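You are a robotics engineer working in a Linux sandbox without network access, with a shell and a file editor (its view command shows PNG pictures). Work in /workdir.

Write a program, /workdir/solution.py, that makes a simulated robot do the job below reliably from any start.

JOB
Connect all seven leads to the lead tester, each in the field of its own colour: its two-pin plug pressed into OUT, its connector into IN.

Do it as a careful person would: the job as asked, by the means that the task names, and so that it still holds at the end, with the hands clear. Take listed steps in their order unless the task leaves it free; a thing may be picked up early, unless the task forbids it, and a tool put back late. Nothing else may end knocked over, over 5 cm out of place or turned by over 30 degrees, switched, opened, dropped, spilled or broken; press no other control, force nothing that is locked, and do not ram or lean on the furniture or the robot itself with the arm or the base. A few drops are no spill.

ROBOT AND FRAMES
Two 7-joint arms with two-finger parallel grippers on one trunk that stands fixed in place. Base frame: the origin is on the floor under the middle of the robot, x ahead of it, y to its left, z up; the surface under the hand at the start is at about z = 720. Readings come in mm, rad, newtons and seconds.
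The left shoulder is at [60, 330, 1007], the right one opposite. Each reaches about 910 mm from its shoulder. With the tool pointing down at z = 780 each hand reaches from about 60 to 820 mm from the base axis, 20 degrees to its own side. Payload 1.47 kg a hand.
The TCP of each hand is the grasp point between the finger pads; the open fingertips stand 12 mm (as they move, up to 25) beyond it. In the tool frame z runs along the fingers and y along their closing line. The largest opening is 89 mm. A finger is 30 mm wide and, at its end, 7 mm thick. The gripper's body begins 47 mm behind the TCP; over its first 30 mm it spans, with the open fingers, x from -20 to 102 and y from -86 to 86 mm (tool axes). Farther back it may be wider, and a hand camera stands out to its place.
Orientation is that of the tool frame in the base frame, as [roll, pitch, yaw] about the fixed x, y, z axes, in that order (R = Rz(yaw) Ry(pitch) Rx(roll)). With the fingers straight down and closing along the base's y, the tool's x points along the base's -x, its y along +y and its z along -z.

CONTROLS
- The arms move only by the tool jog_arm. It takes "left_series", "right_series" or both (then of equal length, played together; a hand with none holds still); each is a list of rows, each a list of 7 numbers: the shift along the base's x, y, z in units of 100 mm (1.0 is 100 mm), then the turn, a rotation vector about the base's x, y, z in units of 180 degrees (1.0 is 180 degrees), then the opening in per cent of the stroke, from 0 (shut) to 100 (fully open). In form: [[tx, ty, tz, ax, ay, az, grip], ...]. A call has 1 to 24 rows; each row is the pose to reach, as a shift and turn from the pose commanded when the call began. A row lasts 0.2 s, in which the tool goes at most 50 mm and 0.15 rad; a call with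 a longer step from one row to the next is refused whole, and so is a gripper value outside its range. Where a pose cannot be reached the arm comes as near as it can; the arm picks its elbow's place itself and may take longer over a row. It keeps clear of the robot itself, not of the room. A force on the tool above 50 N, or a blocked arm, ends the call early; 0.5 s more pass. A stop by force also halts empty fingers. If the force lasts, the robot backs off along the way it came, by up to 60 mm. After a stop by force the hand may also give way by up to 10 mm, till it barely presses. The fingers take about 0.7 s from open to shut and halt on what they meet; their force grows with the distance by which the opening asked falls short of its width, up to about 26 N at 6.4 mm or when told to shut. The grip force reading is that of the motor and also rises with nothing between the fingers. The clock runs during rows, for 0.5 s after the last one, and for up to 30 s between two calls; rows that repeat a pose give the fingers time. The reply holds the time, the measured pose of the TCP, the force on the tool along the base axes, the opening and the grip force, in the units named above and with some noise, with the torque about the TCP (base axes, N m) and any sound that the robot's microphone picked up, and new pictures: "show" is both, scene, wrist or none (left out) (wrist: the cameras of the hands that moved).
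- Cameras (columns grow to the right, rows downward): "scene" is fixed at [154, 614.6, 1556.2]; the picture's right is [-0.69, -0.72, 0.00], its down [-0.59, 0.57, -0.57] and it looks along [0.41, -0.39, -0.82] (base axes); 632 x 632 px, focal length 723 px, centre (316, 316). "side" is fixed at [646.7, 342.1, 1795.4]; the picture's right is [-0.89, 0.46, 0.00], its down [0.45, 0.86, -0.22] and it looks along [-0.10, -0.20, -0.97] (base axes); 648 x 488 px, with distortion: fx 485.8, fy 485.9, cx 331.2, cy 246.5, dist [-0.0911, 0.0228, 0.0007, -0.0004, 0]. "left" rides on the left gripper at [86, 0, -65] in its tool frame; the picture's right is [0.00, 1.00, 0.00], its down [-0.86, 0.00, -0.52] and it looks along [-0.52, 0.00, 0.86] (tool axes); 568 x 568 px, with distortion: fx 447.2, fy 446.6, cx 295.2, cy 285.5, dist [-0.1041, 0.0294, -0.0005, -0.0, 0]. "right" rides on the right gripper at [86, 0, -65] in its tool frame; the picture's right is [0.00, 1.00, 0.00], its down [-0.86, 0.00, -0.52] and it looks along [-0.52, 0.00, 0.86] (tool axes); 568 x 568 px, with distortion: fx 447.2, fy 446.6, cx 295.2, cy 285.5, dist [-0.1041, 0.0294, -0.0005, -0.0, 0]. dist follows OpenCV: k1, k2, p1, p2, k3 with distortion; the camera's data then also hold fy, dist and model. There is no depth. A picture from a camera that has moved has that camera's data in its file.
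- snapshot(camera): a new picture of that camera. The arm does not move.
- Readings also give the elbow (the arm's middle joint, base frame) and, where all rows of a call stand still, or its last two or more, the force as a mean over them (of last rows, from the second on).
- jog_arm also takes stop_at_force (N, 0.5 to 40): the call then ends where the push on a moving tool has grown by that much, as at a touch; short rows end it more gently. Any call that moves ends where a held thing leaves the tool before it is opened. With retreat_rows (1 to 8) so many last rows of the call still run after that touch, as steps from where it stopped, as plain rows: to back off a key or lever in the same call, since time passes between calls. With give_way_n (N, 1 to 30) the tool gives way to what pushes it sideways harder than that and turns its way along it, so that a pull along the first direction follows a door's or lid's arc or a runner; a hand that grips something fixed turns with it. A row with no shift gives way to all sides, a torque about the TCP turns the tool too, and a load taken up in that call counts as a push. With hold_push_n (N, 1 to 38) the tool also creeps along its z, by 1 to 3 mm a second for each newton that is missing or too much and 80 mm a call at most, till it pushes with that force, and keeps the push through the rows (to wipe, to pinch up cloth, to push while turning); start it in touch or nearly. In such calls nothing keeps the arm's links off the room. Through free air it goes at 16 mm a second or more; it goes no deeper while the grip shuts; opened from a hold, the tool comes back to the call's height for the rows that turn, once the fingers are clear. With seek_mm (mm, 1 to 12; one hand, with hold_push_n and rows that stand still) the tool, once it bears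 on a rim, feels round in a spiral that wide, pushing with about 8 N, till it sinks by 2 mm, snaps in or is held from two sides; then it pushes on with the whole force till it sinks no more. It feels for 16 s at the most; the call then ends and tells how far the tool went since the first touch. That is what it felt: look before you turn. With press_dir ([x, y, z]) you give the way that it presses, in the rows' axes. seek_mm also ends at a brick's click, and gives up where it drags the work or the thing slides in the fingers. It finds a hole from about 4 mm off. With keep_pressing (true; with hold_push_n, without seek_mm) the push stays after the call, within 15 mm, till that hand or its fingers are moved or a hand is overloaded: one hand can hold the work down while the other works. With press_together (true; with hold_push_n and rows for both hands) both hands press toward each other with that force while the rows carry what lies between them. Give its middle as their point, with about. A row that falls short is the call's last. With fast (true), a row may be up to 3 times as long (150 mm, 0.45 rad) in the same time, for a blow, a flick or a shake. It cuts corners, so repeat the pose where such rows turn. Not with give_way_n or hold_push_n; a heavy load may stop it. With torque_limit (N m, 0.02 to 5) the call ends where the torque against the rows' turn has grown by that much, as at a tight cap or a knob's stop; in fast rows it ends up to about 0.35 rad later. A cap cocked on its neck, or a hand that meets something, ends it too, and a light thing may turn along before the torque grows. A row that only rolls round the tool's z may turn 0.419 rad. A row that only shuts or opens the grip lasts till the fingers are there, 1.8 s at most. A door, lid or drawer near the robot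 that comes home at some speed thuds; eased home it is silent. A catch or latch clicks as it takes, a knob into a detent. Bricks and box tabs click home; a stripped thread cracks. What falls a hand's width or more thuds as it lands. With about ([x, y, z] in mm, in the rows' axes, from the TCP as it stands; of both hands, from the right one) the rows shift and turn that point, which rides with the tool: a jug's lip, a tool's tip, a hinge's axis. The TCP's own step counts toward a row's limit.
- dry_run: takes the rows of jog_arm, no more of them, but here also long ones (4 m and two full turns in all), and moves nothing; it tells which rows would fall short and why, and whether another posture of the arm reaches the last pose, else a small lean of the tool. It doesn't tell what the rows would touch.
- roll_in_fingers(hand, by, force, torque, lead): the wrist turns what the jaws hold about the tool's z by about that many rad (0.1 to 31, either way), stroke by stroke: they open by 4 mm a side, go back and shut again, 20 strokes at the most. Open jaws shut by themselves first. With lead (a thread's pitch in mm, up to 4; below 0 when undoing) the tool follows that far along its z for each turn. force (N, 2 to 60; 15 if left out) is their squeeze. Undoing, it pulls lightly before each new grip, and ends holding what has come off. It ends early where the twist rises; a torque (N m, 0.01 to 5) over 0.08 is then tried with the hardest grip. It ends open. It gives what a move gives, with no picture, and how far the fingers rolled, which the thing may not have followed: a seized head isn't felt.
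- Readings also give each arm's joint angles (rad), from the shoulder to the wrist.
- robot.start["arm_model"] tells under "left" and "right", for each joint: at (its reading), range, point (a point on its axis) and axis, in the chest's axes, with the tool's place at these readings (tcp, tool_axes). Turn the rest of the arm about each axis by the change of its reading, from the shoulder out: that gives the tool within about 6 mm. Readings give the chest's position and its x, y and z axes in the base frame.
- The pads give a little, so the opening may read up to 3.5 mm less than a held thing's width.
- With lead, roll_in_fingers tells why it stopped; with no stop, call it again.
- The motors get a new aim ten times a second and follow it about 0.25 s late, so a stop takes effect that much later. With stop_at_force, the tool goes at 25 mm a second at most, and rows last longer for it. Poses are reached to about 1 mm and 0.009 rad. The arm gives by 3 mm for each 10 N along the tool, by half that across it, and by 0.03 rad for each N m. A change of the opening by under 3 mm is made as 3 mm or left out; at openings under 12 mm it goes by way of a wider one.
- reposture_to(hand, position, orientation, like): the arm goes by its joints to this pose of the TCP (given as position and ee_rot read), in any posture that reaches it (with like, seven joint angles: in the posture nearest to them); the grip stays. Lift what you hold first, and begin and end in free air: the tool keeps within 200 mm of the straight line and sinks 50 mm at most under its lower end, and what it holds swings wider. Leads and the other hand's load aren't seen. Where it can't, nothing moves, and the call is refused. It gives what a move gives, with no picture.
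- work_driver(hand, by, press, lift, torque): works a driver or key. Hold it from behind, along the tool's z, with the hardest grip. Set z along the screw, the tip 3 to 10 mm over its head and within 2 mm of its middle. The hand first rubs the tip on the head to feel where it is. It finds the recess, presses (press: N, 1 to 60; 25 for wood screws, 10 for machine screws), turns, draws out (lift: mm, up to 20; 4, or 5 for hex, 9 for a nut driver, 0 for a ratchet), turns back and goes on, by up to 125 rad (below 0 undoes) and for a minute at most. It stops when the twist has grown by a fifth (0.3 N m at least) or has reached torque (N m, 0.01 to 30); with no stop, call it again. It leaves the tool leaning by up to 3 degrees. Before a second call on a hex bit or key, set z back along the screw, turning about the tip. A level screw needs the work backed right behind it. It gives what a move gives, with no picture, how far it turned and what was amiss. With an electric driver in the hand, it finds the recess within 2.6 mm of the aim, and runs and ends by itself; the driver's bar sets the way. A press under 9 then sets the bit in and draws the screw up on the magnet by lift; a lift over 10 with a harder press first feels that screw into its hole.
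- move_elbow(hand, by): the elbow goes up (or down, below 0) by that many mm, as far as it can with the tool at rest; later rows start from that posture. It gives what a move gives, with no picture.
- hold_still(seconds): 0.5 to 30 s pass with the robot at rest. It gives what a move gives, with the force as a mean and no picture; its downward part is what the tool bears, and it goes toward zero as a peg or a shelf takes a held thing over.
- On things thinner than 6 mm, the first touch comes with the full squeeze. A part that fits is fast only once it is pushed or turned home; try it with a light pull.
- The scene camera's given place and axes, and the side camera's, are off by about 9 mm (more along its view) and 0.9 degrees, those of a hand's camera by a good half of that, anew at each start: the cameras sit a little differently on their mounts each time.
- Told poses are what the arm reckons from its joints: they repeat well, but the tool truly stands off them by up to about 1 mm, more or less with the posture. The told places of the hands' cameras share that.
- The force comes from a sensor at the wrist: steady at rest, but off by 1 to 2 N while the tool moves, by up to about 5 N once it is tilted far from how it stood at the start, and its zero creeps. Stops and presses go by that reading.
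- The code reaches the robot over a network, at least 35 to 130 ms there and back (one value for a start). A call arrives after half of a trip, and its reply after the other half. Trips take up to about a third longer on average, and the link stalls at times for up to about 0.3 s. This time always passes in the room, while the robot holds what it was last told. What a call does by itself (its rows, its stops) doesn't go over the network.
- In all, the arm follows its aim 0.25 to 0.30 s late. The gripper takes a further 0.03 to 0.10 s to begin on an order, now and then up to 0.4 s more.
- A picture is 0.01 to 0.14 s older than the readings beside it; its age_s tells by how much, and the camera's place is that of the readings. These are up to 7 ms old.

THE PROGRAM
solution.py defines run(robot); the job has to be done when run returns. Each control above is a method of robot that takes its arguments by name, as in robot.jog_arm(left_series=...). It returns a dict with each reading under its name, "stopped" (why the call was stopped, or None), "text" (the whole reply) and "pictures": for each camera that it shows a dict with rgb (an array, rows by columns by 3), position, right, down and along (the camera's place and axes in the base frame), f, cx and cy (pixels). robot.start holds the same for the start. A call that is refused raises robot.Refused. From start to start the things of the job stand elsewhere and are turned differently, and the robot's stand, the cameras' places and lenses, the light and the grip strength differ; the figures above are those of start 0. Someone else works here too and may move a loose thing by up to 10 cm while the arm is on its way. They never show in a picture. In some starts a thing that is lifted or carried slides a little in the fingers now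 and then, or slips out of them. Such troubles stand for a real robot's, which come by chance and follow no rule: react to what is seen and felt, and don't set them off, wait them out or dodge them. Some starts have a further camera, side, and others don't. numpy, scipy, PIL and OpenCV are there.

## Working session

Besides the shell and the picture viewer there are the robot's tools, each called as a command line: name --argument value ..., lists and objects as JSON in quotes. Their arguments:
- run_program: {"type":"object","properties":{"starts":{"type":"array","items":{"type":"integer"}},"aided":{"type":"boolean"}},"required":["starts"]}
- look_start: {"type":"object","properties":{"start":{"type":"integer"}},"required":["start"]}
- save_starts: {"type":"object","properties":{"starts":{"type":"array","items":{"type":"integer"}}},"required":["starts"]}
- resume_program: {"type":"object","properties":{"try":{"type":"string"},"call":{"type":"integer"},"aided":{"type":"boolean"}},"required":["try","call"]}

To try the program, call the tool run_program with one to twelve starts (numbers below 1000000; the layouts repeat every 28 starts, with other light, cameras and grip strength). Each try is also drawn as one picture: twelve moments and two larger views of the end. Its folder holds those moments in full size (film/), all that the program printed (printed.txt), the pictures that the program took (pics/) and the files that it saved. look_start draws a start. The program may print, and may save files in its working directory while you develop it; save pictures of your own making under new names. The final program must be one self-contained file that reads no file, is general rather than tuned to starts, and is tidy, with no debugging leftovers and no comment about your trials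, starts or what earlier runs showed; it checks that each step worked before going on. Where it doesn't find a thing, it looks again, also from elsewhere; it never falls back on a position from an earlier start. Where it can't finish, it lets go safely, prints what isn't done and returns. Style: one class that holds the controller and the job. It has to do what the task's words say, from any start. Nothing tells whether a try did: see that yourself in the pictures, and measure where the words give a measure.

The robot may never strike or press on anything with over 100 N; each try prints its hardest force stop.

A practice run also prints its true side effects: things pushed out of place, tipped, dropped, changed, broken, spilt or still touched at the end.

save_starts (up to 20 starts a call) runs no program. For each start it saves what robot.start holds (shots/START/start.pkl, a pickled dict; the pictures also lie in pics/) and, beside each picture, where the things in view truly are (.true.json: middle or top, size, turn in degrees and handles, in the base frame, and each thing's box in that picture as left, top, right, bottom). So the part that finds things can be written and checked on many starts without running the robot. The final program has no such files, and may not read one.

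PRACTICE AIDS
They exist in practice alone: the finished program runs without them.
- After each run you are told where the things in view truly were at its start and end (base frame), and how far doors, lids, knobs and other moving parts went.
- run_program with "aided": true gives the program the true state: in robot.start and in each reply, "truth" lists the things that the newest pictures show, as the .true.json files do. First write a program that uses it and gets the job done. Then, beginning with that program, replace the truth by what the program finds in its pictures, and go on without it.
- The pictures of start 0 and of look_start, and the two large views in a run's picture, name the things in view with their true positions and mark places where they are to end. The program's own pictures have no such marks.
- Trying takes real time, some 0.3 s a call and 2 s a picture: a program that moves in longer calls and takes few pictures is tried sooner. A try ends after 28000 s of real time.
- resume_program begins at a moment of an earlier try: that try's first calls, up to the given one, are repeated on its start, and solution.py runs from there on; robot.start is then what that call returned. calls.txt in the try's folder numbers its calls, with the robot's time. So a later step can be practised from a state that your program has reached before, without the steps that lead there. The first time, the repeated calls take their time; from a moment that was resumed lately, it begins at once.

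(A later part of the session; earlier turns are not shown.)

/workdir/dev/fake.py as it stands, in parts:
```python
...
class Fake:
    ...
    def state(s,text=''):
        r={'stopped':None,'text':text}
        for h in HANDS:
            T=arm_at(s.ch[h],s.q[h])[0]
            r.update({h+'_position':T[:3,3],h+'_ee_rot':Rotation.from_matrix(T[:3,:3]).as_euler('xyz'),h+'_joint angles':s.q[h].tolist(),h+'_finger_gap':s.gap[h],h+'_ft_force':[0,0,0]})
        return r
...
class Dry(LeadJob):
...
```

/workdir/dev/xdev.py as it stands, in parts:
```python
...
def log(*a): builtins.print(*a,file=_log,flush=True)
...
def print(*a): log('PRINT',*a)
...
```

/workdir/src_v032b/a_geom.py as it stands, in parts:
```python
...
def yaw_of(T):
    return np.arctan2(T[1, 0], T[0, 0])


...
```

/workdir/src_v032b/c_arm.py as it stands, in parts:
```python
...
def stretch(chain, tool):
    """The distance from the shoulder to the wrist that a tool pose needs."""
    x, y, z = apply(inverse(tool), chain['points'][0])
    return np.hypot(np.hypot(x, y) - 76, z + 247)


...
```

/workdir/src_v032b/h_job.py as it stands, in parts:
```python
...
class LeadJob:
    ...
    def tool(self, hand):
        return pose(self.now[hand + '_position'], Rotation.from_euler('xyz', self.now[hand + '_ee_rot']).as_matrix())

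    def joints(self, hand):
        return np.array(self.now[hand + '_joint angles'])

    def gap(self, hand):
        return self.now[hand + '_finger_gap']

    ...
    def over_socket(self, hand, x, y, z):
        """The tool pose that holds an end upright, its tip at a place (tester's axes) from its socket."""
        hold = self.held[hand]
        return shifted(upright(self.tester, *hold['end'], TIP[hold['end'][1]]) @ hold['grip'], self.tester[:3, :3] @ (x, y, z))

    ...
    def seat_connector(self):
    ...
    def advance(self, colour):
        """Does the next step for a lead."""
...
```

```bash
cd /workdir; cat src/b_tester.py; cat dev/xdev.py dev/trace.py dev/r1.py dev/sum.py dev/sg.py; ls dev; cat dev/fake.py
```

```text
# ---------------------------------------------------------------- the tester
# Its frame lies on its top at the middle field's OUT: x away from the IN row, y along the row.

FIELDS = ('grey', 'green', 'brown', 'blue', 'white', 'red', 'black')
FIELD_PAINT = {'grey': (150, 150, 152), 'green': (50, 135, 70), 'brown': (110, 62, 42), 'blue': (50, 95, 180),
               'white': (235, 235, 230), 'red': (195, 45, 42), 'black': (42, 42, 45)}
PITCH = 48.0
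IN_ROW = -56.0
PIN_OFFSET = 9.5
TESTER_HEIGHT = 55.0
TESTER_NEAR, TESTER_FAR, TESTER_END = -82.0, 34.0, 178.0


def socket_place(colour, kind):
    return np.array([0.0 if kind == 'plug' else IN_ROW, PITCH * (FIELDS.index(colour) - 3), 0.0])


def opening_places():
    """Middles of the 21 openings: per field the two holes of OUT, then IN."""
    return np.array([socket_place(colour, kind) + side * PIN_OFFSET * Y for colour in FIELDS
                     for kind, side in (('plug', -1), ('plug', 1), ('connector', 0))])


OPENINGS = opening_places()


def panel_picture(points):
    """Colours of the tester's top at points of its frame."""
    x, y = points[..., 0], points[..., 1]
    index = np.clip(np.round(y / PITCH) + 3, 0, 6).astype(int)
    side = np.abs(y - PITCH * (index - 3))
    out = np.full(x.shape + (3,), 205.0, np.float32)
    field = (side < 21.5) & (x > -75) & (x < 18.5)
    out[field] = np.array([FIELD_PAINT[c] for c in FIELDS])[index[field]]
    out[((side < 17) & (np.abs(x) < 10)) | ((side < 14) & (np.abs(x - IN_ROW) < 9))] = 215
    out[(np.hypot(side - PIN_OFFSET, x) < 2.65) | ((side < 9) & (np.abs(x - IN_ROW) < 4.75))] = 30
    return out


def contrast(rgb):
    """Brightness and two colour differences, on a logarithmic scale."""
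    r, g, b = np.moveaxis(np.log(rgb.astype(np.float32) + 12), -1, 0)
    return np.stack([(r + g + b) / 3, r - g, b - (r + g) / 2], -1)


def find_tester(views, last=None, step=3.0):
    """Rough pose of the tester and how well its panel matches (up to 1); it is looked for near its last pose, if any."""
    plane = grid(250, 980, -480, 640, step) + Z * (TABLE + TESTER_HEIGHT)
    top, weight = np.zeros(plane.shape, np.float32), np.zeros(plane.shape[:2], np.float32)
    for view in views:
        pixels = project(view['pose'], plane)
        seen = open_sight(view, pixels) / np.linalg.norm(plane - view['pose'][:3, 3], axis=-1).astype(np.float32)
        better = seen > weight
        top[better] = sample(contrast(cv2.GaussianBlur(view['rgb'], (0, 0), 1.2)), pixels)[better]
        weight = np.maximum(weight, seen)
    top[weight == 0] = np.median(top[weight > 0], axis=0)
    top -= cv2.GaussianBlur(top, (0, 0), 30 / step)
    patch = grid(-150, 150, -201, 201, step)
    middle = X * (TESTER_NEAR + TESTER_FAR) / 2
    best = (-1.0, None)
    places = plane[:1 - len(patch), :1 - len(patch[0])] - patch[0, 0]
    for yaw in np.radians(np.arange(-40, 41, 2.0)):
        local = patch @ turn(Z * yaw) + middle
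        mask = ((np.abs(local[..., 0] - middle[0]) < 54) & (np.abs(local[..., 1]) < 174)).astype(np.float32)
        model = cv2.GaussianBlur(contrast(panel_picture(local)), (0, 0), 0.6)
        model = (model - model[mask > 0].mean(0)) * mask[..., None]
        power = cv2.matchTemplate((top ** 2).sum(-1), mask, cv2.TM_CCORR)
        score = cv2.matchTemplate(top, model, cv2.TM_CCORR) / np.sqrt((power + 20) * (model ** 2).sum())
        if last is not None:
            away = np.linalg.norm(places - apply(last, middle), axis=-1) + 100 * abs(yaw - yaw_of(last))
            score *= np.interp(away, (8, 16, 140, 200), (1.3, 1, 1, 0))
        at, height = peak(score)
        if height > best[0]:
            best = (height, pose(places[0, 0] + np.append(at * step, 0), turn(Z * yaw)) @ pose(-middle))
    return best[1], best[0]


def opening_template(half_x, half_y, step, is_pocket):
    fine = grid(-half_x - step * 0.375, half_x + step * 0.375, -half_y - step * 0.375, half_y + step * 0.375, step / 4)
    x, y = fine[..., 0], fine[..., 1]
    dark = (np.abs(x) < 4.75) & (np.abs(y) < 9) if is_pocket else np.hypot(x, y) < 2.65
    return cv2.GaussianBlur(cv2.resize(1 - dark.astype(np.float32), None, fx=0.25, fy=0.25,
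                                       interpolation=cv2.INTER_AREA), (0, 0), 0.5 / step)


def see_openings(view, tester, reach):
    """Indices and pixels of the openings that show unhidden within reach (mm) of where they are expected."""
    step = 0.25
    grey = cv2.cvtColor(view['rgb'], cv2.COLOR_RGB2GRAY).astype(np.float32)
    found = {}
    for is_pocket, half_x, half_y in ((False, 5.5, 5.5), (True, 7.5, 12.0)):
        template = opening_template(half_x, half_y, step, is_pocket)
        patch = grid(-half_x - reach, half_x + reach, -half_y - reach, half_y + reach, step)
        for index, place in enumerate(OPENINGS):
            if (index % 3 == 2) != is_pocket:
                continue
            corners = project(view['pose'], apply(tester, place + grid(-6, 6, -6, 6, 12)))
            if not open_sight(view, corners).all():
                continue
            image = sample(grey, project(view['pose'], apply(tester, place + patch)))
            at, height = peak(cv2.matchTemplate(image, template, cv2.TM_CCOEFF_NORMED))
            offset = np.append(at * step - reach, 0)
            if height > 0.85 and np.abs(offset).max() < reach - step:
                found[index] = project(view['pose'], apply(tester, place + offset))
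    order = sorted(found)
    return np.array(order, int), np.array([found[k] for k in order]).reshape(-1, 2)


def fit_tester(view, tester, indices, pixels, freedom):
    """The tester's pose that explains the seen openings; freedom: how far each of its 6 values may stray."""
    def misfit(six):
        moved = tester @ small_move(six * freedom)
        return np.append((project(view['pose'], apply(moved, OPENINGS[indices])) - pixels).ravel() / 0.3, six)
    fit = least_squares(misfit, np.zeros(6), loss='soft_l1')
    errors = np.linalg.norm(fit.fun[:-6].reshape(-1, 2), axis=1) * 0.3
    return tester @ small_move(fit.x * freedom), errors


def track_tester(view, tester, reach=8.0):
    """The tester's pose in one view and the openings that agree with it, or None."""
    for reach, freedom in ((reach, (9, 9, 2, 0.005, 0.005, 0.04)), (2.5, (3, 3, 3, 0.01, 0.01, 0.02))):
        indices, pixels = see_openings(view, tester, reach)
        if len(indices) < 3:
            return None
        tester, errors = fit_tester(view, tester, indices, pixels, np.array(freedom))
    good = errors < 1.5
    return (tester, indices[good], pixels[good]) if good.sum() >= 3 else None


def followed(views, tester):
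    """The tester's pose: as it was, unless some views clearly show its openings elsewhere."""
    found, _ = find_tester(views, tester)
    tracks = [track_tester(view, tester if is_near(found, tester, 5, 0.04) else found, 10.0) for view in views]
    for found, indices, _ in sorted(filter(None, tracks), key=lambda track: len(track[1]))[-1:]:
        if np.linalg.norm(apply(found, OPENINGS[indices]) - apply(tester, OPENINGS[indices]), axis=1).mean() > 4:
            return flat_pose(*found[:2, 3], tester[2, 3], yaw_of(found))
    return tester


def calibrate(sightings, tester):
    """Fit the cameras' mounts and the tester's pose to sightings: (view, indices, pixels)."""
    mount_spread = np.array([5, 5, 5, 0.01, 0.01, 0.01])
    arm_spread = np.array([0.4, 0.4, 0.4, 0.001, 0.001, 0.001])

    def unpack(values):
        found = flat_pose(*(tester[:2, 3] + values[:2]), TABLE + TESTER_HEIGHT + values[2] * 3,
                          yaw_of(tester) + values[3] * 0.01)
        return found, {hand: small_move(values[4 + 6 * k:10 + 6 * k] * mount_spread) for k, hand in enumerate(HANDS)}

    def misfit(values):
        found, mounts = unpack(values)
        out = [values[2:3], values[4:]]
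        for (view, indices, pixels), stray in zip(sightings, values[16:].reshape(-1, 6)):
            camera = view['told'] @ mounts[view['hand']] @ small_move(stray * arm_spread)
            out.append((project(camera, apply(found, OPENINGS[indices])) - pixels).ravel() / 0.3)
        return np.concatenate(out)

    return unpack(least_squares(misfit, np.zeros(16 + 6 * len(sightings)), loss='soft_l1', f_scale=2.0).x)


import time,pickle,builtins,traceback,os
_log=open('log.txt','w')
np.set_printoptions(precision=1,suppress=True,linewidth=250)
def log(*a): builtins.print(*a,file=_log,flush=True)
def P(T): return f"{T[:3,3]} x={np.round(T[:3,0]*100).astype(int)} z={np.round(T[:3,2]*100).astype(int)}"
def brief(a):
    try: return brief0(a)
    except Exception: return '?'
def brief0(a):
    if isinstance(a,np.ndarray) and a.shape==(4,4): return '<'+P(a)+'>'
    if isinstance(a,dict):
        if 'maps' in a: return 's'
        if 'likeness' in a: return f"fit(like={a['likeness']:.2f} score={a['score']:.0f} {P(a['pose'])})"
        return 'view' if 'rgb' in a else a['hand']+str(a.get('end','')) if 'pick' not in a else 'plan('+a['hand']+' '+a['end'][1]+('' if a['seating'] else '~')+' pick '+P(a['pick'])+' grip '+P(a['grip'])+f" w={a['width']} cost={a['cost']:.1f}"+(' place '+str(a['place']) if 'place' in a else '')+')'
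    if isinstance(a,(list,tuple)):
        if len(a) and isinstance(a[0],dict) and 'rgb' in a[0]: return f'{len(a)}views'
        if len(a) and isinstance(a[0],tuple) and len(a[0])==3 and isinstance(a[0][0],list): return 'legs'
        return '('+','.join(map(brief,a))+')'
    if isinstance(a,float): return f'{a:.2f}'
    if isinstance(a,np.ndarray) and a.size>20: return 'array'
    return str(a)
class Spy:
    def __init__(s,robot,n=0): s.r=robot; s.n=n; s.start=robot.start; s.Refused=robot.Refused; s.truth={}; s.t0=time.time()
    def __getattr__(s,name):
        def call(**kw):
            t=time.time(); s.n+=1
            try: r=getattr(s.r,name)(**kw)
            except s.r.Refused as e: log(f'#{s.n} {name} REFUSED {e}'); raise
            if r.get('truth'): s.truth={x['name']:x for x in r['truth']}
            h=kw.get('hand') or ('left' if 'left_series' in kw else 'right' if 'right_series' in kw else None)
            if name=='hold_still' and kw['seconds']>2: log(f"    #{s.n} hold t={r['time_s']:.0f} real={time.time()-t:.1f}")
            if h and name!='dry_run':
                extra=[l for l in r['text'].split('\n') if not l.startswith(('left','right','chest','time_s'))]
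                log(f"    #{s.n} {name[:3]} {h[0]} n={len(kw.get(h+'_series',[]))} t={r['time_s']:.0f} real={time.time()-t:.1f}/{time.time()-s.t0:.0f} p={r[h+'_position']} F={r[h+'_ft_force']} gap={r[h+'_finger_gap']} q={r[h+'_joint angles']}",*extra)
            return r
        return call
def traced(cls,*names):
    for name in names:
        def wrap(f,name=name):
            def g(s,*a,**k):
                log(f'>{name}',*map(brief,a)); t=time.time()
                try: r=f(s,*a,**k)
                except Setback as e: log(f'<{name} SETBACK {e}'); raise
                if r is not None: log(f'<{name}',brief(r),f'[{time.time()-t:.1f}s]')
                return r
            return g
        if hasattr(cls,name): setattr(cls,name,wrap(getattr(cls,name)))
_look=LeadJob.look
def look(s,hand):
    v=_look(s,hand); n=s.robot.n
    pickle.dump({**{k:v[k] for k in ('rgb','outside','told','pose','hand','tool','gap')},'truth':list(s.robot.truth.values()),'tester':s.tester,'white':s.whites.get(hand)},open(f'v{n:03d}_{hand[0]}.pkl','wb'))
    c=getattr(s,'_colour',None)
    log(f'    #{n} look {hand}',*[f"{k}:{t['centre']} yaw {t['yaw']} tilt {t.get('tilt')}" for k in ('plug','connector') for t in [s.robot.truth.get(f'{c} lead {k}')] if t],*[f"inhand {h[0]} {np.round(apply(inverse(s.held_part(h)),t['centre']))}" for h,o in s.held.items() for t in [s.robot.truth.get('%s lead %s'%o['end'])] if t])
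    return v
LeadJob.look=look
SKIP=('robot','now','chains','recent')
def keep(s): pickle.dump({k:v for k,v in vars(s).items() if k not in SKIP},open(f'state{s.robot.n:03d}.pkl','wb')); log(f'STATE {s.robot.n}')
_put=LeadJob.advance
def advance(s,colour):
    s._colour=colour; keep(s); return _put(s,colour)
LeadJob.advance=advance
_bf=best_fits
def best_fits(*a):
    r=_bf(*a); log('      fits',len(a[0]),a[4:],*[f['kind'][0]+brief(f) for f in r[:2]]); return r
_pol=polished
def polished(*a):
    r=_pol(*a); log('      polished',len(a[0]),P(r)); return r
exec(open('/workdir/dev/trace.py').read())
def resumed(robot,d,n):
    j=LeadJob(Spy(robot,n)); vars(j).update(pickle.load(open(f'/workdir/runs/{d}/state{n:03d}.pkl','rb')))
    j.recent={}; j.chains={h:arm_chain(pickle.load(open(f"/workdir/shots/{int(d.split('start')[1])%28}/start.pkl",'rb')) if 'arm_model' not in robot.start else robot.start,h) for h in HANDS}
    return j
def stock(j):
    log('tester',P(j.tester),{h:brief(m) for h,m in j.mounts.items()})
    for e,p in j.loose.items(): log(e,P(p))
def print(*a): log('PRINT',*a)
def scene(j,cam='scene'):
    r=j.robot.snapshot(camera=cam)['pictures'][cam]['rgb']; pickle.dump({'rgb':cv2.resize(r,(640,640))},open(f'v{j.robot.n:03d}_s.pkl','wb'))
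traced(LeadJob,'locate','aim','press_in','advance','take_stock','inspect','see_hanging','present','gather','put_down','pull_out','let_go','plough','shift_grip','grip','catch','close_in','look_closely','line_up','come_abreast')

_fol=followed
def followed(views,tester):
    r=_fol(views,tester)
    if r is not tester: log('TESTER MOVED',P(tester),'->',P(r))
    return r
def run(robot):
    j=resumed(robot,'028_start0',280)
    try:
        j._colour='brown'
        j.attempt(j.advance,'brown'); scene(j)
        if ('brown','plug') in j.seated: j.attempt(j.advance,'brown'); scene(j)
    except Exception: log(traceback.format_exc())
    keep(j); log('END',j.undone())
import sys,glob,re,os
for d in sorted(glob.glob(f'/workdir/runs/{sys.argv[1]}_start*'),key=lambda d:int(d.split('start')[1])):
    if not os.path.exists(d+'/log.txt'): print(d,'no log'); continue
    L=open(d+'/log.txt').read().split('\n'); out=[]; n=0; last=''; cur=''
    for l in L:
        m=re.match(r'\s+#(\d+) ',l)
        if m: n=int(m[1])
        m=re.search(r't=(\d+) real=\S+/(\d+)',l)
        if m: last=f'sim {m[1]} real {m[2]}'
        if l.startswith('>advance') and cur!=l: cur=l; out.append(f' | {l.split()[1]}@{n}')
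        if l.startswith('>aim'): m=re.search(r'plan\((\w)\w+ (\w)\w+(~?)',l); out.append(' '+m[1].upper()+m[2]+m[3]+('t' if re.search('w=1[45]',l) else 'k' if 'w=3.0' in l else ''))
        if l.startswith('>catch'): out.append(' ^')
        if l.startswith('>present'): out.append('p')
        if l.startswith('>locate'): out.append(' loc')
        if l.startswith('>put_down'): out.append(' down'+l.split()[1][0].upper())
        if l.startswith('>pull_out'): out.append(' PULL')
        if l.startswith('>plough'): out.append(' plough')
        if l.startswith('>shift_grip'): out.append(' shift')
        if l.startswith('>let_go') and len(out) and out[-1].endswith(']'): out.append(' AFRESH')
        if l.startswith('PRINT') and 'setback:' in l: out.append(f' [{n}:'+l.split('setback: ')[1].replace('stopped in row','row')[:60]+']')
        if 'first touch' in l and 'heard: snap' not in l: out.append(f' <nosnap {n}>')
        if 'heard: snap' in l: out.append('+')
        elif 'heard:' in l: out.append(f" <{n} {l.split('heard: ')[1][:12]}>")
        if l.startswith('TESTER MOVED'): out.append(f' TESTER@{n}')
        if l.startswith('>inspect'): out.append(' INSPECT')
        if l.startswith('Traceback'): out.append(' CRASH')
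        if l.startswith('END'): out.append(' '+l)
    s=''.join(out); s=re.sub(r'( \[\d+:the hands cannot get at it\]){2,}',r'\1*',s)
    print(os.path.basename(d),last,n,'calls',s[:int(os.environ.get('W',1500))],'\n')
# sg.py TRY START from to  -- compact log segment
import sys,re,os
t,s,a,b=sys.argv[1],sys.argv[2],int(sys.argv[3]),int(sys.argv[4]); n=0; gap={}; out=[]; lastlook=''
def r0(txt): return re.sub(r'(-?\d+\.\d*)',lambda m:str(round(float(m[1]))),txt)
for l in open(f'/workdir/runs/{t}_start{s}/log.txt'):
    m=re.match(r'\s+#(\d+) ',l)
    if m: n=int(m[1])
    if not a<=n<=b: continue
    l=re.sub(r" hardest press of base, trunk or arm so far: \d+ N","",l.strip()); l=re.sub(r' stops so far: \d+, the hardest at \d+ N','',l)
    if re.match(r'STATE|<(aim|advance|grip|see_hanging <)|>(grip|advance|see_hanging)|PRINT',l) or ' hold t=' in l: continue
    m=re.match(r'#(\d+) (\w+) (\w) n=(\d+) t=\S+ real=\S+ p=\[(.*?)\] F=\[(.*?)\] gap=(\S+) q=\[(.*?)\](.*)',l)
    if m:
        F=[float(x) for x in m[6].split(',')]; g=float(m[7]); h=m[3]
        x=f"{m[1]}{'' if m[2]=='jog' else m[2]}{h}({(m[5] if os.environ.get('P') else r0(m[5])).replace(' ','')})"
        if max(map(abs,F))>2.5: x+=f"F{r0(m[6]).replace(' ','')}"
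        if abs(g-gap.get(h,0))>0.45 and g<85: x+=f'g{g}'
        gap[h]=g
        if os.environ.get('Q'): x+='q'+re.sub(r'(-?\d+\.\d*)',lambda m:'%.2f'%float(m[1]),m[8]).replace(' ','')
        e=m[9].strip(); e=re.sub(r'; the commanded pose.*','',e).replace('the force on the tool changed by as much as was asked','touch').replace('stopped in row','row')
        out.append(' '+x+(' «'+e[:int(os.environ.get('E',130))]+'»' if e else ''))
    elif ' look ' in l:
        w=l.split(); tr=r0(' '.join(w[3:])).replace(', ',',').replace(' yaw ',' y').replace(' tilt ',' t').replace('plug:','P').replace('connector:','C')
        out.append(f' {w[0][1:]}LOOK{w[2][0]}'+('' if tr==lastlook else ' '+tr+';')); lastlook=tr
    else:
        l=re.sub(r'\s+',' ',l).replace('[ ','[').replace(' ]',']')
        if l.startswith('fits'): l=re.sub(r',fit\(.*','',l); l=re.sub(r"fits \d \('\w+', '(\w)\w+'\)",r'fit\1',l).replace('(fit(','(')
        out.append('\n'+l[:int(os.environ.get('W',170))])
print(''.join(out))
at.py
base.py
c28.py
cam.py
cord.py
d28.py
dry.sh
e1.py
e10.py
e11.py
e12.py
e13.py
e14.py
e2.py
e3.py
e4.py
e5.py
e6.py
e7.py
e8.py
e9.py
ed.py
ev.py
fake.py
ft.py
full.py
hang.py
held.pkl
held.py
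hg.py
ih.py
ins.py
k1.py
k10.py
k11.py
k12.py
k13.py
k14.py
k2.py
k3.py
k4.py
k5.py
k6.py
k7.py
k8.py
k9.py
last.sh
layouts.pkl
lib.py
m1.py
m2.py
m3.py
mk.sh
mkset.py
mont.py
nulls.pkl
overview.py
p1.py
p2.py
p3.py
p4.py
p5.py
p6.py
p7.py
q1.py
q2.py
q3.py
r1.py
scn.py
seg.sh
sets.pkl
sg.py
sum.py
t1.py
t2.py
t3.py
t4.py
t_held.py
t_held2.py
testers.pkl
th.py
trace.py
vm.py
vw.py
why.py
xbase.py
xdev.py
zoom.py
"""Kinematic stand-in for the robot, with perception replaced by known poses."""
import sys; sys.path.insert(0,'/workdir/dev')
import os,pickle,glob,time,traceback
for f in sorted(glob.glob('/workdir/src/[a-m]*.py')): exec(compile(open(f).read(),f,'exec'))
np.set_printoptions(precision=1,suppress=True,linewidth=200)
class Fake:
    class Refused(Exception): pass
    def __init__(s,start):
        s.start=start; s.ch={h:arm_chain(start,h) for h in HANDS}; s.q={h:PARKED.copy() for h in HANDS}; s.gap={h:OPEN for h in HANDS}
        s.width={h:0 for h in HANDS}; s.start=dict(start,**s.state()); s.n=0; s.trouble=[]
    def state(s,text=''):
        r={'stopped':None,'text':text}
        for h in HANDS:
            T=arm_at(s.ch[h],s.q[h])[0]
            r.update({h+'_position':T[:3,3],h+'_ee_rot':Rotation.from_matrix(T[:3,:3]).as_euler('xyz'),h+'_joint angles':s.q[h].tolist(),h+'_finger_gap':s.gap[h],h+'_ft_force':[0,0,0]})
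        return r
    def jog_arm(s,**k):
        s.n+=1
        for h in HANDS:
            T=arm_at(s.ch[h],s.q[h])[0]
            for r in k.get(h+'_series',[]):
                r=np.array(r); g=pose(T[:3,3]+r[:3]*100,turn(r[3:6]*np.pi)@T[:3,:3])
                s.q[h],at,_=follow(s.ch[h],s.q[h],g); s.gap[h]=r[6]*OPEN/100 if r[6] else s.width[h]
                if not is_near(at,g,3,0.03): s.trouble.append((s.n,h,g[:3,3].round(),s.q[h].round(2).tolist())); break
        return s.state('heard: snap')
    def reposture_to(s,hand,position,orientation,like):
        s.n+=1; s.q[hand]=np.array(like); return s.state()
    def move_elbow(s,hand,by):
        q=posture_near(s.ch[hand],SWIVELS[0],arm_at(s.ch[hand],s.q[hand])[0])
        if q is not None: s.q[hand]=q
        return s.state()
    def hold_still(s,seconds): return s.state()
class Dry(LeadJob):
    kinked=set(); rng=np.random.default_rng(int(os.environ.get('S',0)))
    def look(s,hand): return {'hand':hand}
    def aim(s,plan):
        s.visit(plan['hand'],way_in(plan['pick'],70),plan['legs']); s.loose.pop(plan['end']); return plan['pick']
    def grip(s,hold): s.kinked=s.kinked|{hold['end']}; s.robot.width[hold['hand']]=hold['width']; LeadJob.grip(s,hold); s.txt+=f" {hold['hand'][0].upper()}{hold['end'][1][0]}{'' if hold['seating'] else '~'}"
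    def sights(s,*a,**k): return []
    def wait_till_still(s,hand): pass
    def look_closely(s,colour,place): s.loose[s.last[0]]=s.last[1]
    def set_down(s,hand):
        h=s.held[hand]; p=s.tool(hand)@inverse(h['grip']); s.last=(h['end'],flat_pose(p[0,3],p[1,3],TABLE+LYING[h['end'][1]],yaw_of(p))); s.txt+=f" lay{p[:2,3].round().astype(int)}{np.degrees(yaw_of(p)):.0f}"; LeadJob.set_down(s,hand)
    def glide(s,hand,t):
        LeadJob.glide(s,hand,t); s.txt+=(f' g{hand[0]}{len(t)}')*bool(t)*bool(os.environ.get('F'))
    def present(s,*a): s.txt+=' p'; return LeadJob.present(s,*a)
    def catch(s,hand):
        r=s.rng; k=np.radians(r.uniform(*eval(os.environ.get('K','(25,58)'))) if mate_of(s.held[other(hand)]['end']) in s.kinked or os.environ.get('K') else r.uniform(0,10)); a=r.uniform(0,7)
        s.kink=turn(np.array([np.cos(a),np.sin(a),0])*k); s.off=r.normal(0,1,3)*(20,30,15); s.offset=r.uniform(-1.57,1.57) if k>0.2 else s.offset; s.txt+=f' ^{np.degrees(k):.0f}'*bool(k>0.2); LeadJob.catch(s,hand)
    def locate(s,colour):
        s.txt+=' loc'
        for k,(e,g) in enumerate(zip(s.free_ends(colour),(0,150))):
            p=s.guesses.get(colour,np.array([400,0,0])); s.loose[e]=flat_pose(p[0],p[1]-np.sign(p[1])*-g,TABLE+LYING[e[1]],np.pi-2*k)
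    def put_down(s,hand): s.txt+=' down'+hand[0].upper(); LeadJob.put_down(s,hand)
    def pull_out(s,end): s.txt+=' pull'; LeadJob.pull_out(s,end)
    def attempt(s,step,*a):
        WHY.clear()
        try: step(*a)
        except Setback as e:
            s.txt+=f' [{e}]'+''.join('\n     '+w[:190] for w in [w for w in WHY if w!="ok"][-V:][:V])+'\n'*bool(V); return False
        return True
V=int(os.environ.get('V',0))
def polished(s,k,p): return p
def followed(v,t): return t
def best_fits(*a):
    s=JOB; A=[h for h in s.held][0]; T=s.tool(A); p=T@inverse(s.held[A]['grip']); d=unit(-p[:3,0]*(1,1,0))
    W=turn(Z*np.arctan2(d[1],d[0]))
    return [{'likeness':1,'pose':pose(T[:3,3]+W@((60,0,-310)+s.off+s.rng.normal(0,5,3)),W@turn(Z*(s.offset+s.rng.normal(0,0.13)))@s.kink@np.c_[-Z,Y,X])}]
def dry(d,n):
    st=pickle.load(open(f"/workdir/shots/{int(d.split('start')[1])%28}/start.pkl",'rb'))
    j=Dry(Fake(st)); S=pickle.load(open(f'/workdir/runs/{d}/state{n:03d}.pkl','rb'))
    for k in ('tester','room','loose','tester_known'): setattr(j,k,S[k])
    j.offset=0; return j
def play(j,offsets=(0,0.7,-0.7,0.3)):
    global JOB; JOB=j; out=[]
    for i,c in enumerate(FIELDS):
        j.offset=offsets[i%len(offsets)]; j.txt=c; t=time.time()
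        j.connect(c)
        if j.free_ends(c): j.txt+=' FAILED'; j.seated|={(c,k) for k in PIECES}
        if j.robot.trouble: j.txt+=f' TROUBLE {j.robot.trouble[0]}'; j.robot.trouble=[]
        out.append(j.txt+(f' {time.time()-t:.0f}s' if time.time()-t>6 else ''))
    return ' | '.join(out)
exec(open('/workdir/dev/why.py').read())
if __name__=='__main__':
    for d,n in (('016_start0',36),('016_start1',37),('016_start2',37),('016_start3',37)): print(d,play(dry(d,n)))
```

```bash
cd /workdir; W=1400 python dev/sum.py 032 | grep -E "start(49|50|51|59|61) "; ls runs/032_start49/state* | tail -12; cat dev/why.py; cat dev/d28.py
```

```text
032_start49 sim 1409 real 1531 685 calls  | grey@36 Rp~ Lp ^++ | green@117 Lp ^p+ <nosnap 183> plough+ | brown@201 Lp~ loc Rc ^p++ | blue@312 Lp ^p++ | white@384 Rc ^++ | red@444 Lp~ Lp ^p++ | black@536 Rp~ Lp ^+ downR loc PULL [625:the hands cannot get at it] loc PULL [641:the hands cannot get at it] AFRESH loc PULL [649:the hands cannot get at it] AFRESH loc PULL [657:the hands cannot get at it] AFRESH loc PULL [665:the hands cannot get at it] AFRESH loc PULL [673:the hands cannot get at it] AFRESH INSPECT END [('black', 'connector')] 
032_start50 sim 1509 real 1720 771 calls  | grey@36 Rp loc Rc ^p+ <nosnap 181> plough+ | green@199 Lp ^p <nosnap 260> plough <nosnap 274> shift [277:the fingers have not got it] ^p [324:the fingers have not got it] AFRESH downR Rc [350:it does not lie as it seemed to] AFRESH Rc [360:it does not lie as it seemed to] AFRESH Rc [368:it does not lie as it seemed to] AFRESH loc Rc [390:it does not lie as it seemed to] AFRESH | brown@390 Lp ^++ | blue@459 Lp ^p+ <nosnap 527> plough+ | white@545 Rc ^++ | red@609 Lp [614:it is not where it was] loc Lp ^p++ | black@690 Rc ^++ INSPECT END [('green', 'plug'), ('green',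 'connector')] 
032_start51 sim 1644 real 1759 862 calls  | grey@36 Rc ^ [92:its hanging end is not in sight] ^ [137:its hanging end is not in sight] AFRESH downR Rc ^+ downR loc PULL <222 pop> ^ [259:its hanging end is not in sight] ^ [300:its hanging end is not in sight] AFRESH downL Lp ^p [366:the fingers have not got it] ^p [395:its hanging end cannot be got at] AFRESH downL | green@407 Lp ^p++ | brown@480 Lp~ Lp ^++ | blue@552 Lp ^p++ | white@620 Rc ^++ | red@685 Lp~ Lp downL Lp ^++ | black@785 Rc ^++ INSPECT END [('grey', 'plug'), ('grey', 'connector')] 
032_start59 sim 2427 real 2203 1085 calls  | grey@37 Rp~ Lp ^ <nosnap 103> plough <nosnap 117> shift [120:the fingers have not got it] ^ [126:the hand cannot lift it] AFRESH downR Rc ^p+ downR loc PULL <236 pop> ^ [283:its hanging end is not in sight] ^ downL [330:row 10 (left hand): the force on the tool changed by as much] ^ [379:its hanging end is not in sight] AFRESH downR Rc ^+ downR Rc [471:it does not lie as it seemed to] AFRESH | green@471 Lp ^p++ | brown@543 Lp~k [553:it does not lie as it seemed to] Lc~ Rc ^ TESTER@594+ <nosnap 621> plough <nosnap 635> shift plough <nosnap 652> plough <nosnap 663> [665:it does not go in] downR loc PULL <694 pop> ^p++ | blue@763 Lp ^p++ | white@835 Rc [838:it is not where it was] loc Rp~k <856 thud> Lp ^p++ | red@981 Lp~ Lp ^p++ | black@1074 Rc <1081 thud, thud s> [1081:row 17 (right hand): the held thing left the tool; the comma] loc 
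032_start61 sim 1294 real 1446 633 calls  | grey@36 Rp~ loc Lp~ Lp ^++ | green@151 Lp ^p++ | brown@222 Lp~ Lp ^++ | blue@298 Lp ^p++ | white@368 Rc ^++ | red@431 Lp~ Lp ^p++ | black@522 Rp~ loc Rc ^++ INSPECT END [] 
runs/032_start49/state537.pkl
runs/032_start49/state555.pkl
runs/032_start49/state564.pkl
runs/032_start49/state585.pkl
runs/032_start49/state605.pkl
runs/032_start49/state617.pkl
runs/032_start49/state625.pkl
runs/032_start49/state641.pkl
runs/032_start49/state649.pkl
runs/032_start49/state657.pkl
runs/032_start49/state665.pkl
runs/032_start49/state685.pkl
WHY=[]
def rehearse(chain, joints, legs):
    at = arm_at(chain, joints)[0]
    for li,(targets, gap, obstacles) in enumerate(legs):
        for si,goal in enumerate(steps(at, targets)):
            before, most = joints, 0.1 + np.dot(distance(at, goal), (1 / 120, 2.5))
            joints, at, links = follow(chain, joints, goal)
            if not has_arrived(chain, joints, at, goal): WHY.append(f'leg{li}.{si} reach {goal[:3,3].round()} q={joints.round(2).tolist()} err={np.abs(at-goal)[:3].max():.1f}'); return None
            if np.abs(joints - before).max() > min(most,0.5): WHY.append(f'leg{li}.{si} jump {goal[:3,3].round()} q={joints.round(2).tolist()}'); return None
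            balls=np.vstack([hand_at(goal, gap), link_balls(*links)])
            if clearance(balls, obstacles) < 0:
                k=int(np.argmin([clearance(balls,(obstacles[0][i:i+1],obstacles[1][i:i+1])) for i in range(len(obstacles[0]))]))
                b=int(np.argmin([clearance(balls[i:i+1],(obstacles[0][k:k+1],obstacles[1][k:k+1])) for i in range(len(balls))]))
                F=obstacles[0][k]; WHY.append(f'leg{li}.{si} touch {goal[:3,3].round()} block{k} at {(-F[:,:3].T@F[:,3]).round()} half {obstacles[1][k].round()} ball{b}/{len(balls)} {balls[b].round()} by {clearance(balls, obstacles):.1f}'); return None
    WHY.append('ok')
    return joints
_gl=gliding
def gliding(*a):
    r=_gl(*a)
    if r is None: WHY.append(f'glide {a[1].round(1).tolist()} -> {a[2].round(1).tolist()}')
    return r
# dry run over layouts: d28.py [layouts...]   env C=colours, V=n
exec(open('/workdir/dev/fake.py').read().split("if __name__")[0])
LAY=pickle.load(open('/workdir/dev/layouts.pkl','rb')); TES=pickle.load(open('/workdir/dev/testers.pkl','rb'))
def lay(n):
    j=Dry(Fake(pickle.load(open(f'/workdir/shots/{n}/start.pkl','rb')))); j.tester=TES[n]; j.tester_known=True; j.loose=dict(LAY[n])
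    j.room=walls(max(575,max(p[1,3] for p in j.loose.values())+150)); j.offset=0; return j
def one(n):
    global JOB
    JOB=j=lay(n); out=[]
    for i,c in enumerate(FIELDS):
        j.offset=(0,0.7,-0.7,0.3)[(i+n)%4]; j.txt=c[:3]; t=time.time()
        if (c,'plug') not in j.loose: j.txt=''
        elif c in os.environ.get('C',c):
            for _ in range(9):
                if not j.free_ends(c) or not j.attempt(j.advance,c): break
            if j.free_ends(c): j.txt+=' FAILED'
        else: j.txt=''
        if j.free_ends(c): j.seated|={(c,k) for k in PIECES}; j.held={}; j.robot.q={h:PARKED.copy() for h in HANDS}; j.openings={h:OPEN for h in HANDS}; j.robot.gap=dict(j.openings); j.now=j.robot.state(); [j.loose.pop((c,k),0) for k in PIECES]
        if j.robot.trouble: j.txt+=f' TROUBLE {j.robot.trouble[0]}'; j.robot.trouble=[]
        import re
        x=re.sub(r' p\b| lay\[.*?\]-?\d+','',j.txt) if not os.environ.get('F') else j.txt
        if x and (os.environ.get('F') or not re.fullmatch(r'... (Lp Rc|Rc Lp)',x)): out.append(x.replace('the hands ','')+(f' {time.time()-t:.0f}s' if time.time()-t>6 else ''))
    return f'{n}: '+' | '.join(out)
if __name__=='__main__':
    from multiprocessing import Pool
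    for r in Pool(2).imap(one,list(map(int,sys.argv[1:])) or range(28)): print(r,flush=True)
```

```bash
cd /workdir; W=200 python dev/sg.py 032 51 144 226; echo; echo ------; W=200 python dev/sg.py 032 59 135 240
```

```text
 144r(356,102,982)g30.0 145r(357,102,981)
>look_closely grey [384.2 158.8 726.7] 146r(356,101,1011) 147repr(202,-418,1122) 148repl(399,110,1024) 149l(399,108,916) 150LOOKl 151l(370,260,894) 152LOOKl
fits 2 () cfit(like=0.79 score=1491 [326.6 141.2 731.4] x=[-73 63 -27] z=[-8 30 95]) cfit(like=0.79 score=1478 [326.6 141.2 731.5] x=[-73 63 -26] z=[-5 33 94])
fits 2 ()
>aim plan(right connector pick [339.5 134.3 753.9] x=[-57 66 48] z=[-46 23 -86] grip [-19.8 0. 18.3] x=[71 0 71] z=[71 0 -71] w=21.0 cost=0.1) 153l(370,260,1038) 154repl(202,417,1121) 155repr(348,142,1026) 156r(348,144,824) 157LOOKr 158r(339,136,777)g35.1 159r(338,134,754) 160r(338,134,754)g21.1 161r(397,56,1160) 162r(484,-60,1159)
>catch left 163repl(364,107,1049) 164l(362,108,985) 170LOOKl 171l(323,-41,1047) 172LOOKl 173LOOKr
fits 3 ('hanging',) pfit(like=0.52 score=1111 [413.2 -64.5 830.3] x=[1 6 -100] z=[97 22 2]) pfit(like=0.52 score=1106 [413.2 -64.5 830.3] x=[1 6 -100] z=[98 22 2])
polished 3 [413.5 -64.4 829.5] x=[3 5 -100] z=[97 22 4]
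<see_hanging (<[413.5 -64.4 829.5] x=[3 5 -100] z=[97 22 4]>,(s,s,s)) [11.8s]
>close_in left('grey', 'plug') <[413.5 -64.4 829.5] x=[3 5 -100] z=[-97 -22 -4]> (s,s,s) 174l(311,-92,942) 175LOOKl
polished 4 [413.3 -64. 829.7] x=[3 5 -100] z=[-97 -22 -4] 176l(359,-80,894)g58.1 177l(399,-69,851) 178l(399,-69,850)g28.1 179l(399,-69,850)
>gather
>come_abreast 180r(444,-218,1061) 181r(443,-219,1061) 182l(398,0,921) 183repr(443,-219,1061) 184repr(443,-219,1061) 185l(394,110,930) 186l(523,-64,943)F3,-2,-1 187l(601,-50,830)
>press_in left
>line_up left 188LOOKl 189l(601,-49,827) 190l(599,-50,807) «the left tool went since the first touch: [-3.2, -0.6, -14.3] heard: snap row 2 (left hand): it sank and bears again, or is held f» 191l(599,-50,807)g36.7 192l(560,-59,845) 193l(521,11,980) 194l(520,10,980) 195l(520,11,1012) 196repl(203,417,1121)
>put_down right 197r(430,-86,770) 198r(429,-85,749) «row 3 (right hand): touch» 199r(430,-85,749)g30.0 200r(438,-124,788) 201r(398,-124,980) 202r(398,-124,980)
>look_closely grey [425.2 -65.8 730.9] 203r(378,-51,921) 204LOOKr 205r(420,-196,877) 206LOOKr
fits 2 () cfit(like=0.76 score=1506 [445.4 -68.8 729.3] x=[75 66 -5] z=[27 -37 -89]) cfit(like=0.75 score=1496 [445.4 -68.8 729.3] x=[75 66 -5] z=[-26 36 89])
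>locate grey 207r(375,-28,1040) 208LOOKr 209r(422,-220,1031) 210LOOKr
fits 2 () cfit(like=0.78 score=1628 [445.9 -68.4 727.] x=[74 67 0] z=[0 0 100]) cfit(like=0.78 score=1608 [445.9 -68.4 727.] x=[74 67 0] z=[0 0 100])
>look_closely grey [445.9 -68.4 727.] 211r(423,-40,919) 212LOOKr 213r(462,-186,882) 214LOOKr
fits 2 () cfit(like=0.76 score=1502 [445.1 -68.9 729.6] x=[74 67 -6] z=[24 -34 -91]) cfit(like=0.76 score=1489 [445.1 -69. 729.5] x=[74 67 -5] z=[25 -34 -91])
>pull_out (grey,plug) 215r(462,-186,1038) 216repr(203,-418,1121) 217repl(529,-66,1033) 218l(529,-64,889) 219l(555,-59,858)g40.2 220l(600,-49,806) 221l(600,-50,806)g28.1 222l(601,-49,856) «heard: pop» 223l(480,45,1160) 224l(461,60,1161)
>catch right 225repr(339,-108,1049) 226r(338,-107,984)

------
 135repr(203,-417,1121) 136repl(426,120,1020) 137l(426,117,924) 138LOOKl 139l(407,287,881) 140LOOKl
fits 2 () cfit(like=0.68 score=1283 [431.9 158. 730.4] x=[44 85 -30] z=[-23 -22 -95]) cfit(like=0.68 score=1294 [431.9 157.9 730.3] x=[44 85 -30] z=[-18 -24 -95])
fits 2 ()
>aim plan(right connector pick [427.4 145.3 753.7] x=[47 75 46] z=[15 44 -88] grip [-19.8 0. 18.3] x=[71 0 71] z=[71 0 -71] w=21.0 cost=-0.1) 141l(407,286,1034) 142repl(202,418,1121) 143repr(433,143,1022) 144r(433,142,824) 145LOOKr 146r(424,145,777)g34.4 147r(426,144,751) 148r(426,145,751)g21.1 149r(486,-61,1161) 150r(484,-60,1159)
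>catch left 151repl(364,108,1049) 152l(364,108,984) 162LOOKl 163l(364,107,1049) 164repl(323,-41,1046) 165l(323,-41,1048) 166LOOKl 167LOOKr
fits 3 ('hanging',) pfit(like=0.56 score=1308 [451.1 -116.7 847.9] x=[6 -71 -70] z=[-49 59 -64]) pfit(like=0.56 score=1302 [451.2 -116.7 847.9] x=[6 -71 -70] z=[-49 59 -64])
polished 3 [451.4 -116.9 847.5] x=[5 -71 -70] z=[-48 60 -64]
<see_hanging (<[451.4 -116.9 847.5] x=[5 -71 -70] z=[-48 60 -64]>,(s,s,s)) [21.0s]
>present left (grey,plug) <[451.4 -116.9 847.5] x=[5 -71 -70] z=[-48 60 -64]> 168r(391,-6,1162)
<present [430. -60. 850.] [2.5s] 169repl(364,108,1049) 170l(364,107,984) 176LOOKl 177l(364,107,1048) 178repl(296,-42,1030) 179l(296,-42,1029) 180LOOKl 181LOOKr
fits 3 ('hanging',) pfit(like=0.66 score=1455 [427.6 -61.3 849.2] x=[66 -29 -69] z=[-75 -23 -62]) pfit(like=0.66 score=1445 [427.6 -61.3 849.2] x=[66 -29 -69] z=[-75 -24 -61])
polished 3 [428. -61.4 848.4] x=[65 -30 -70] z=[-76 -24 -60]
<see_hanging (<[428. -61.4 848.4] x=[65 -30 -70] z=[-76 -24 -60]>,(s,s,s)) [15.8s]
>close_in left('grey', 'plug') <[428. -61.4 848.4] x=[65 -30 -70] z=[-76 -24 -60]> (s,s,s) 182l(298,-30,921) 183LOOKl
polished 4 [428. -60.7 848.3] x=[65 -30 -70] z=[-76 -23 -60] 184l(356,-43,887)g58.0 185l(408,-57,858) 186l(408,-56,858)g28.4 187l(408,-56,858)
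>gather
>come_abreast 188r(454,-206,1069) 189r(453,-206,1068) 190l(407,14,928) 191repl(408,14,928) 192repl(408,14,928) 193repl(408,14,928) 194repl(408,14,928) 195repr(453,-205,1068) 196repr(453,-206,1068) 197l(430,110,930) 198l(554,-75,940) 199l(572,-100,943) 200l(658,-107,830)
>press_in left
>line_up left 201LOOKl 202l(658,-108,828) 203l(659,-108,804) «the left tool went since the first touch: [-0.1, 0.2, -16.4] heard: snap row 2 (left hand): it sank and bears again, or is held fr» 204l(659,-108,803)g37.2 205l(641,-108,856) 206l(601,-38,980) 207l(600,-38,980) 208l(592,-32,1011) 209repl(202,418,1122)
>put_down right 210r(430,-104,770) 211r(430,-104,748) «row 3 (right hand): touch» 212r(430,-104,748)g30.0 213r(429,-143,787) 214r(390,-144,980) 215r(389,-144,980)
>look_closely grey [430.6 -84.8 730.] 216r(389,-60,919) 217LOOKr 218r(396,-210,876) 219LOOKr
fits 2 () cfit(like=0.69 score=1313 [454.9 -100.7 730.9] x=[13 96 23] z=[18 21 -96]) cfit(like=0.67 score=1317 [454.9 -100.6 730.9] x=[14 96 22] z=[7 -24 97])
>locate grey 220r(391,-35,1040) 221LOOKr 222r(392,-236,1030) 223LOOKr
fits 2 () cfit(like=0.67 score=1420 [456. -100.6 727.] x=[21 98 0] z=[0 0 100]) cfit(like=0.67 score=1413 [456. -100.7 727.] x=[21 98 0] z=[0 0 100])
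>look_closely grey [456. -100.6 727.] 224r(440,-68,920) 225LOOKr 226r(446,-218,882) 227LOOKr
fits 2 () cfit(like=0.67 score=1302 [454.7 -100.3 730.9] x=[14 96 24] z=[-6 -23 97]) cfit(like=0.67 score=1300 [454.7 -100.3 730.9] x=[14 96 24] z=[9 22 -97])
>pull_out (grey,plug) 228r(445,-218,1039) 229repr(203,-417,1121)
#230 reposture_to REFUSED it found no way there; nothing moved 231repl(579,-105,1034) 232l(580,-107,887) 233l(605,-107,859)g40.0 234l(653,-108,806) 235l(652,-109,806)F-1,-3,2g30.0 236l(653,-107,855)g29.5 «heard: pop» 237l(513,25,1160) 238l(485,60,1160)
>catch right 239repr(364,-108,1050) 240r(364,-108,984)
```

```bash
cd /workdir; cat > dev/z1.py <<'EOF'
exec(open('/workdir/dev/fake.py').read().split("if __name__")[0])
import re
def load(t,st,n):
    """job in the state of a try at call n, on a kinematic stand-in"""
    j=Dry(Fake(pickle.load(open(f'/workdir/shots/{st%28}/start.pkl','rb'))))
    vars(j).update(pickle.load(open(f'/workdir/runs/{t}_start{st}/state{n:03d}.pkl','rb'))); j.txt=''; j.offset=0
    for l in open(f'/workdir/runs/{t}_start{st}/log.txt'):
        m=re.match(r'\s+#(\d+) \w+ (\w) n=.*gap=(\S+) q=(\[.*?\])',l)
        if m and int(m[1])<=n:
            h='left' if m[2]=='l' else 'right'; j.robot.q[h]=np.array(eval(m[4])); j.robot.gap[h]=float(m[3])
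    for h,o in j.held.items(): j.robot.width[h]=o['width']
    j.now=j.robot.state(); return j
EOF
grep -n "right_joint\|STATE 196" runs/032_start51/log.txt | head -3; head -c 600 runs/032_start51/calls.txt; echo; sed -n '186,200p' runs/032_start51/calls.txt | cut -c1-250
```

```text
202:STATE 196
204:STATE 196
1 2.4 s reposture_to
2 3.9 s jog_arm
3 4.0 s snapshot
4 5.6 s jog_arm
5 5.7 s snapshot
6 7.4 s jog_arm
7 7.5 s snapshot
8 9.1 s jog_arm
9 9.2 s snapshot
10 11.9 s reposture_to
11 14.5 s jog_arm
12 14.6 s snapshot
13 16.0 s jog_arm
14 16.1 s snapshot
15 18.2 s jog_arm
16 18.3 s snapshot
17 19.8 s jog_arm
18 19.9 s snapshot
19 22.6 s jog_arm
20 22.6 s snapshot
21 24.6 s jog_arm
22 24.7 s snapshot
23 27.4 s jog_arm
24 27.5 s snapshot
25 31.2 s jog_arm
26 31.3 s snapshot
27 33.1 s jog_arm
28 35.2 s reposture_to
29 38.2 s jog_arm
30 38.3 s snapshot
31 40.0 s jog_arm
32 40.1 s snapshot
33 42.9 s jog
186 320.0 s jog_arm
187 328.0 s jog_arm
188 328.1 s snapshot
189 329.5 s jog_arm
190 339.2 s jog_arm
191 340.3 s jog_arm
192 341.7 s jog_arm
193 343.6 s jog_arm
194 345.1 s jog_arm
195 346.1 s jog_arm
196 349.2 s reposture_to
197 368.7 s jog_arm
198 370.6 s jog_arm
199 371.6 s jog_arm
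200 372.8 s jog_arm
```

```bash
cd /workdir; cat > dev/z2.py <<'EOF'
exec(open('/workdir/dev/z1.py').read())
Dry.line_up=lambda s,h:None
for st,n in ((51,179),(59,187)):
    JOB=j=load('032',st,n); print(st,j.tester[:3,3],np.degrees(yaw_of(j.tester)),[(h,o['end'],o['seating']) for h,o in j.held.items()])
    j.advance('grey'); h='right'; print('wait',j.tool(h)[:3,3],j.joints(h).round(2).tolist(), 'stretch',stretch(j.chains[h],j.over_socket(h,0,0,0)),stretch(j.chains[h],j.over_socket(h,0,0,-12)),j.over_socket(h,0,0,0)[:3,3])
    WHY.clear(); j.seat_connector(); print(j.held.keys(),j.seated)
    for w in WHY[:9]: print('  ',w[:200])
EOF
python dev/z2.py
```

```text
51 [584.4  94.3 774.7] 12.142835809007114 [('right', ('grey', 'connector'), True), ('left', ('grey', 'plug'), True)]
wait [ 751.  -252.4  934.6] [0.12, 0.98, -0.03, 0.67, 0.03, 1.5, -2.75] stretch 334.904034604588 337.1351785980513 [542.1 -62.1 820.4]
dict_keys(['right']) {('grey', 'plug')}
   leg0.0 jump [ 720. -233.  928.] q=[0.18, 0.63, -0.04, 1.3, 0.01, 1.1, -2.77]
   leg0.0 jump [ 722. -229.  928.] q=[0.18, 0.64, -0.04, 1.28, 0.01, 1.1, -2.77]
   leg0.0 jump [ 721. -225.  928.] q=[0.19, 0.64, -0.04, 1.28, 0.0, 1.1, -2.76]
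   ok
   glide [0.1, 1.0, -0.0, 0.7, 0.0, 1.5, -2.7] -> [0.5, 0.1, -0.2, 2.3, -2.1, 0.1, -0.9]
   ok
   glide [0.1, 1.0, -0.0, 0.7, 0.0, 1.5, -2.7] -> [0.6, 0.2, -0.2, 2.2, -1.9, 0.1, -1.1]
   ok
   glide [0.1, 1.0, -0.0, 0.7, 0.0, 1.5, -2.7] -> [0.6, 0.2, -0.2, 2.2, -1.8, 0.1, -1.1]
59 [669.4  36.1 774.4] -1.0107454386985648 [('right', ('grey', 'connector'), True), ('left', ('grey', 'plug'), True)]
wait [ 752.8 -339.4  934.4] [0.11, 0.97, -0.32, 0.71, 0.26, 1.49, -2.95] stretch 366.4215643626857 368.27124999733553 [ 592.6 -106.6  820.2]
dict_keys([]) {('grey', 'plug'), ('grey', 'connector')}
   leg0.0 jump [ 723. -309.  926.] q=[0.32, 0.63, -0.4, 1.36, 0.24, 1.07, -2.99]
   leg0.0 jump [ 726. -305.  926.] q=[0.32, 0.65, -0.39, 1.33, 0.24, 1.08, -2.98]
   leg0.0 jump [ 730. -306.  927.] q=[0.29, 0.68, -0.38, 1.27, 0.24, 1.13, -2.97]
   ok
   glide [0.1, 1.0, -0.3, 0.7, 0.3, 1.5, -2.9] -> [0.5, 0.1, -0.3, 2.3, -1.8, 0.2, -1.1]
   ok
   glide [0.1, 1.0, -0.3, 0.7, 0.3, 1.5, -2.9] -> [0.6, 0.2, -0.3, 2.2, -1.7, 0.2, -1.2]
   ok
   glide [0.1, 1.0, -0.3, 0.7, 0.3, 1.5, -2.9] -> [0.7, 0.2, -0.3, 2.2, -1.6, 0.2, -1.2]
```

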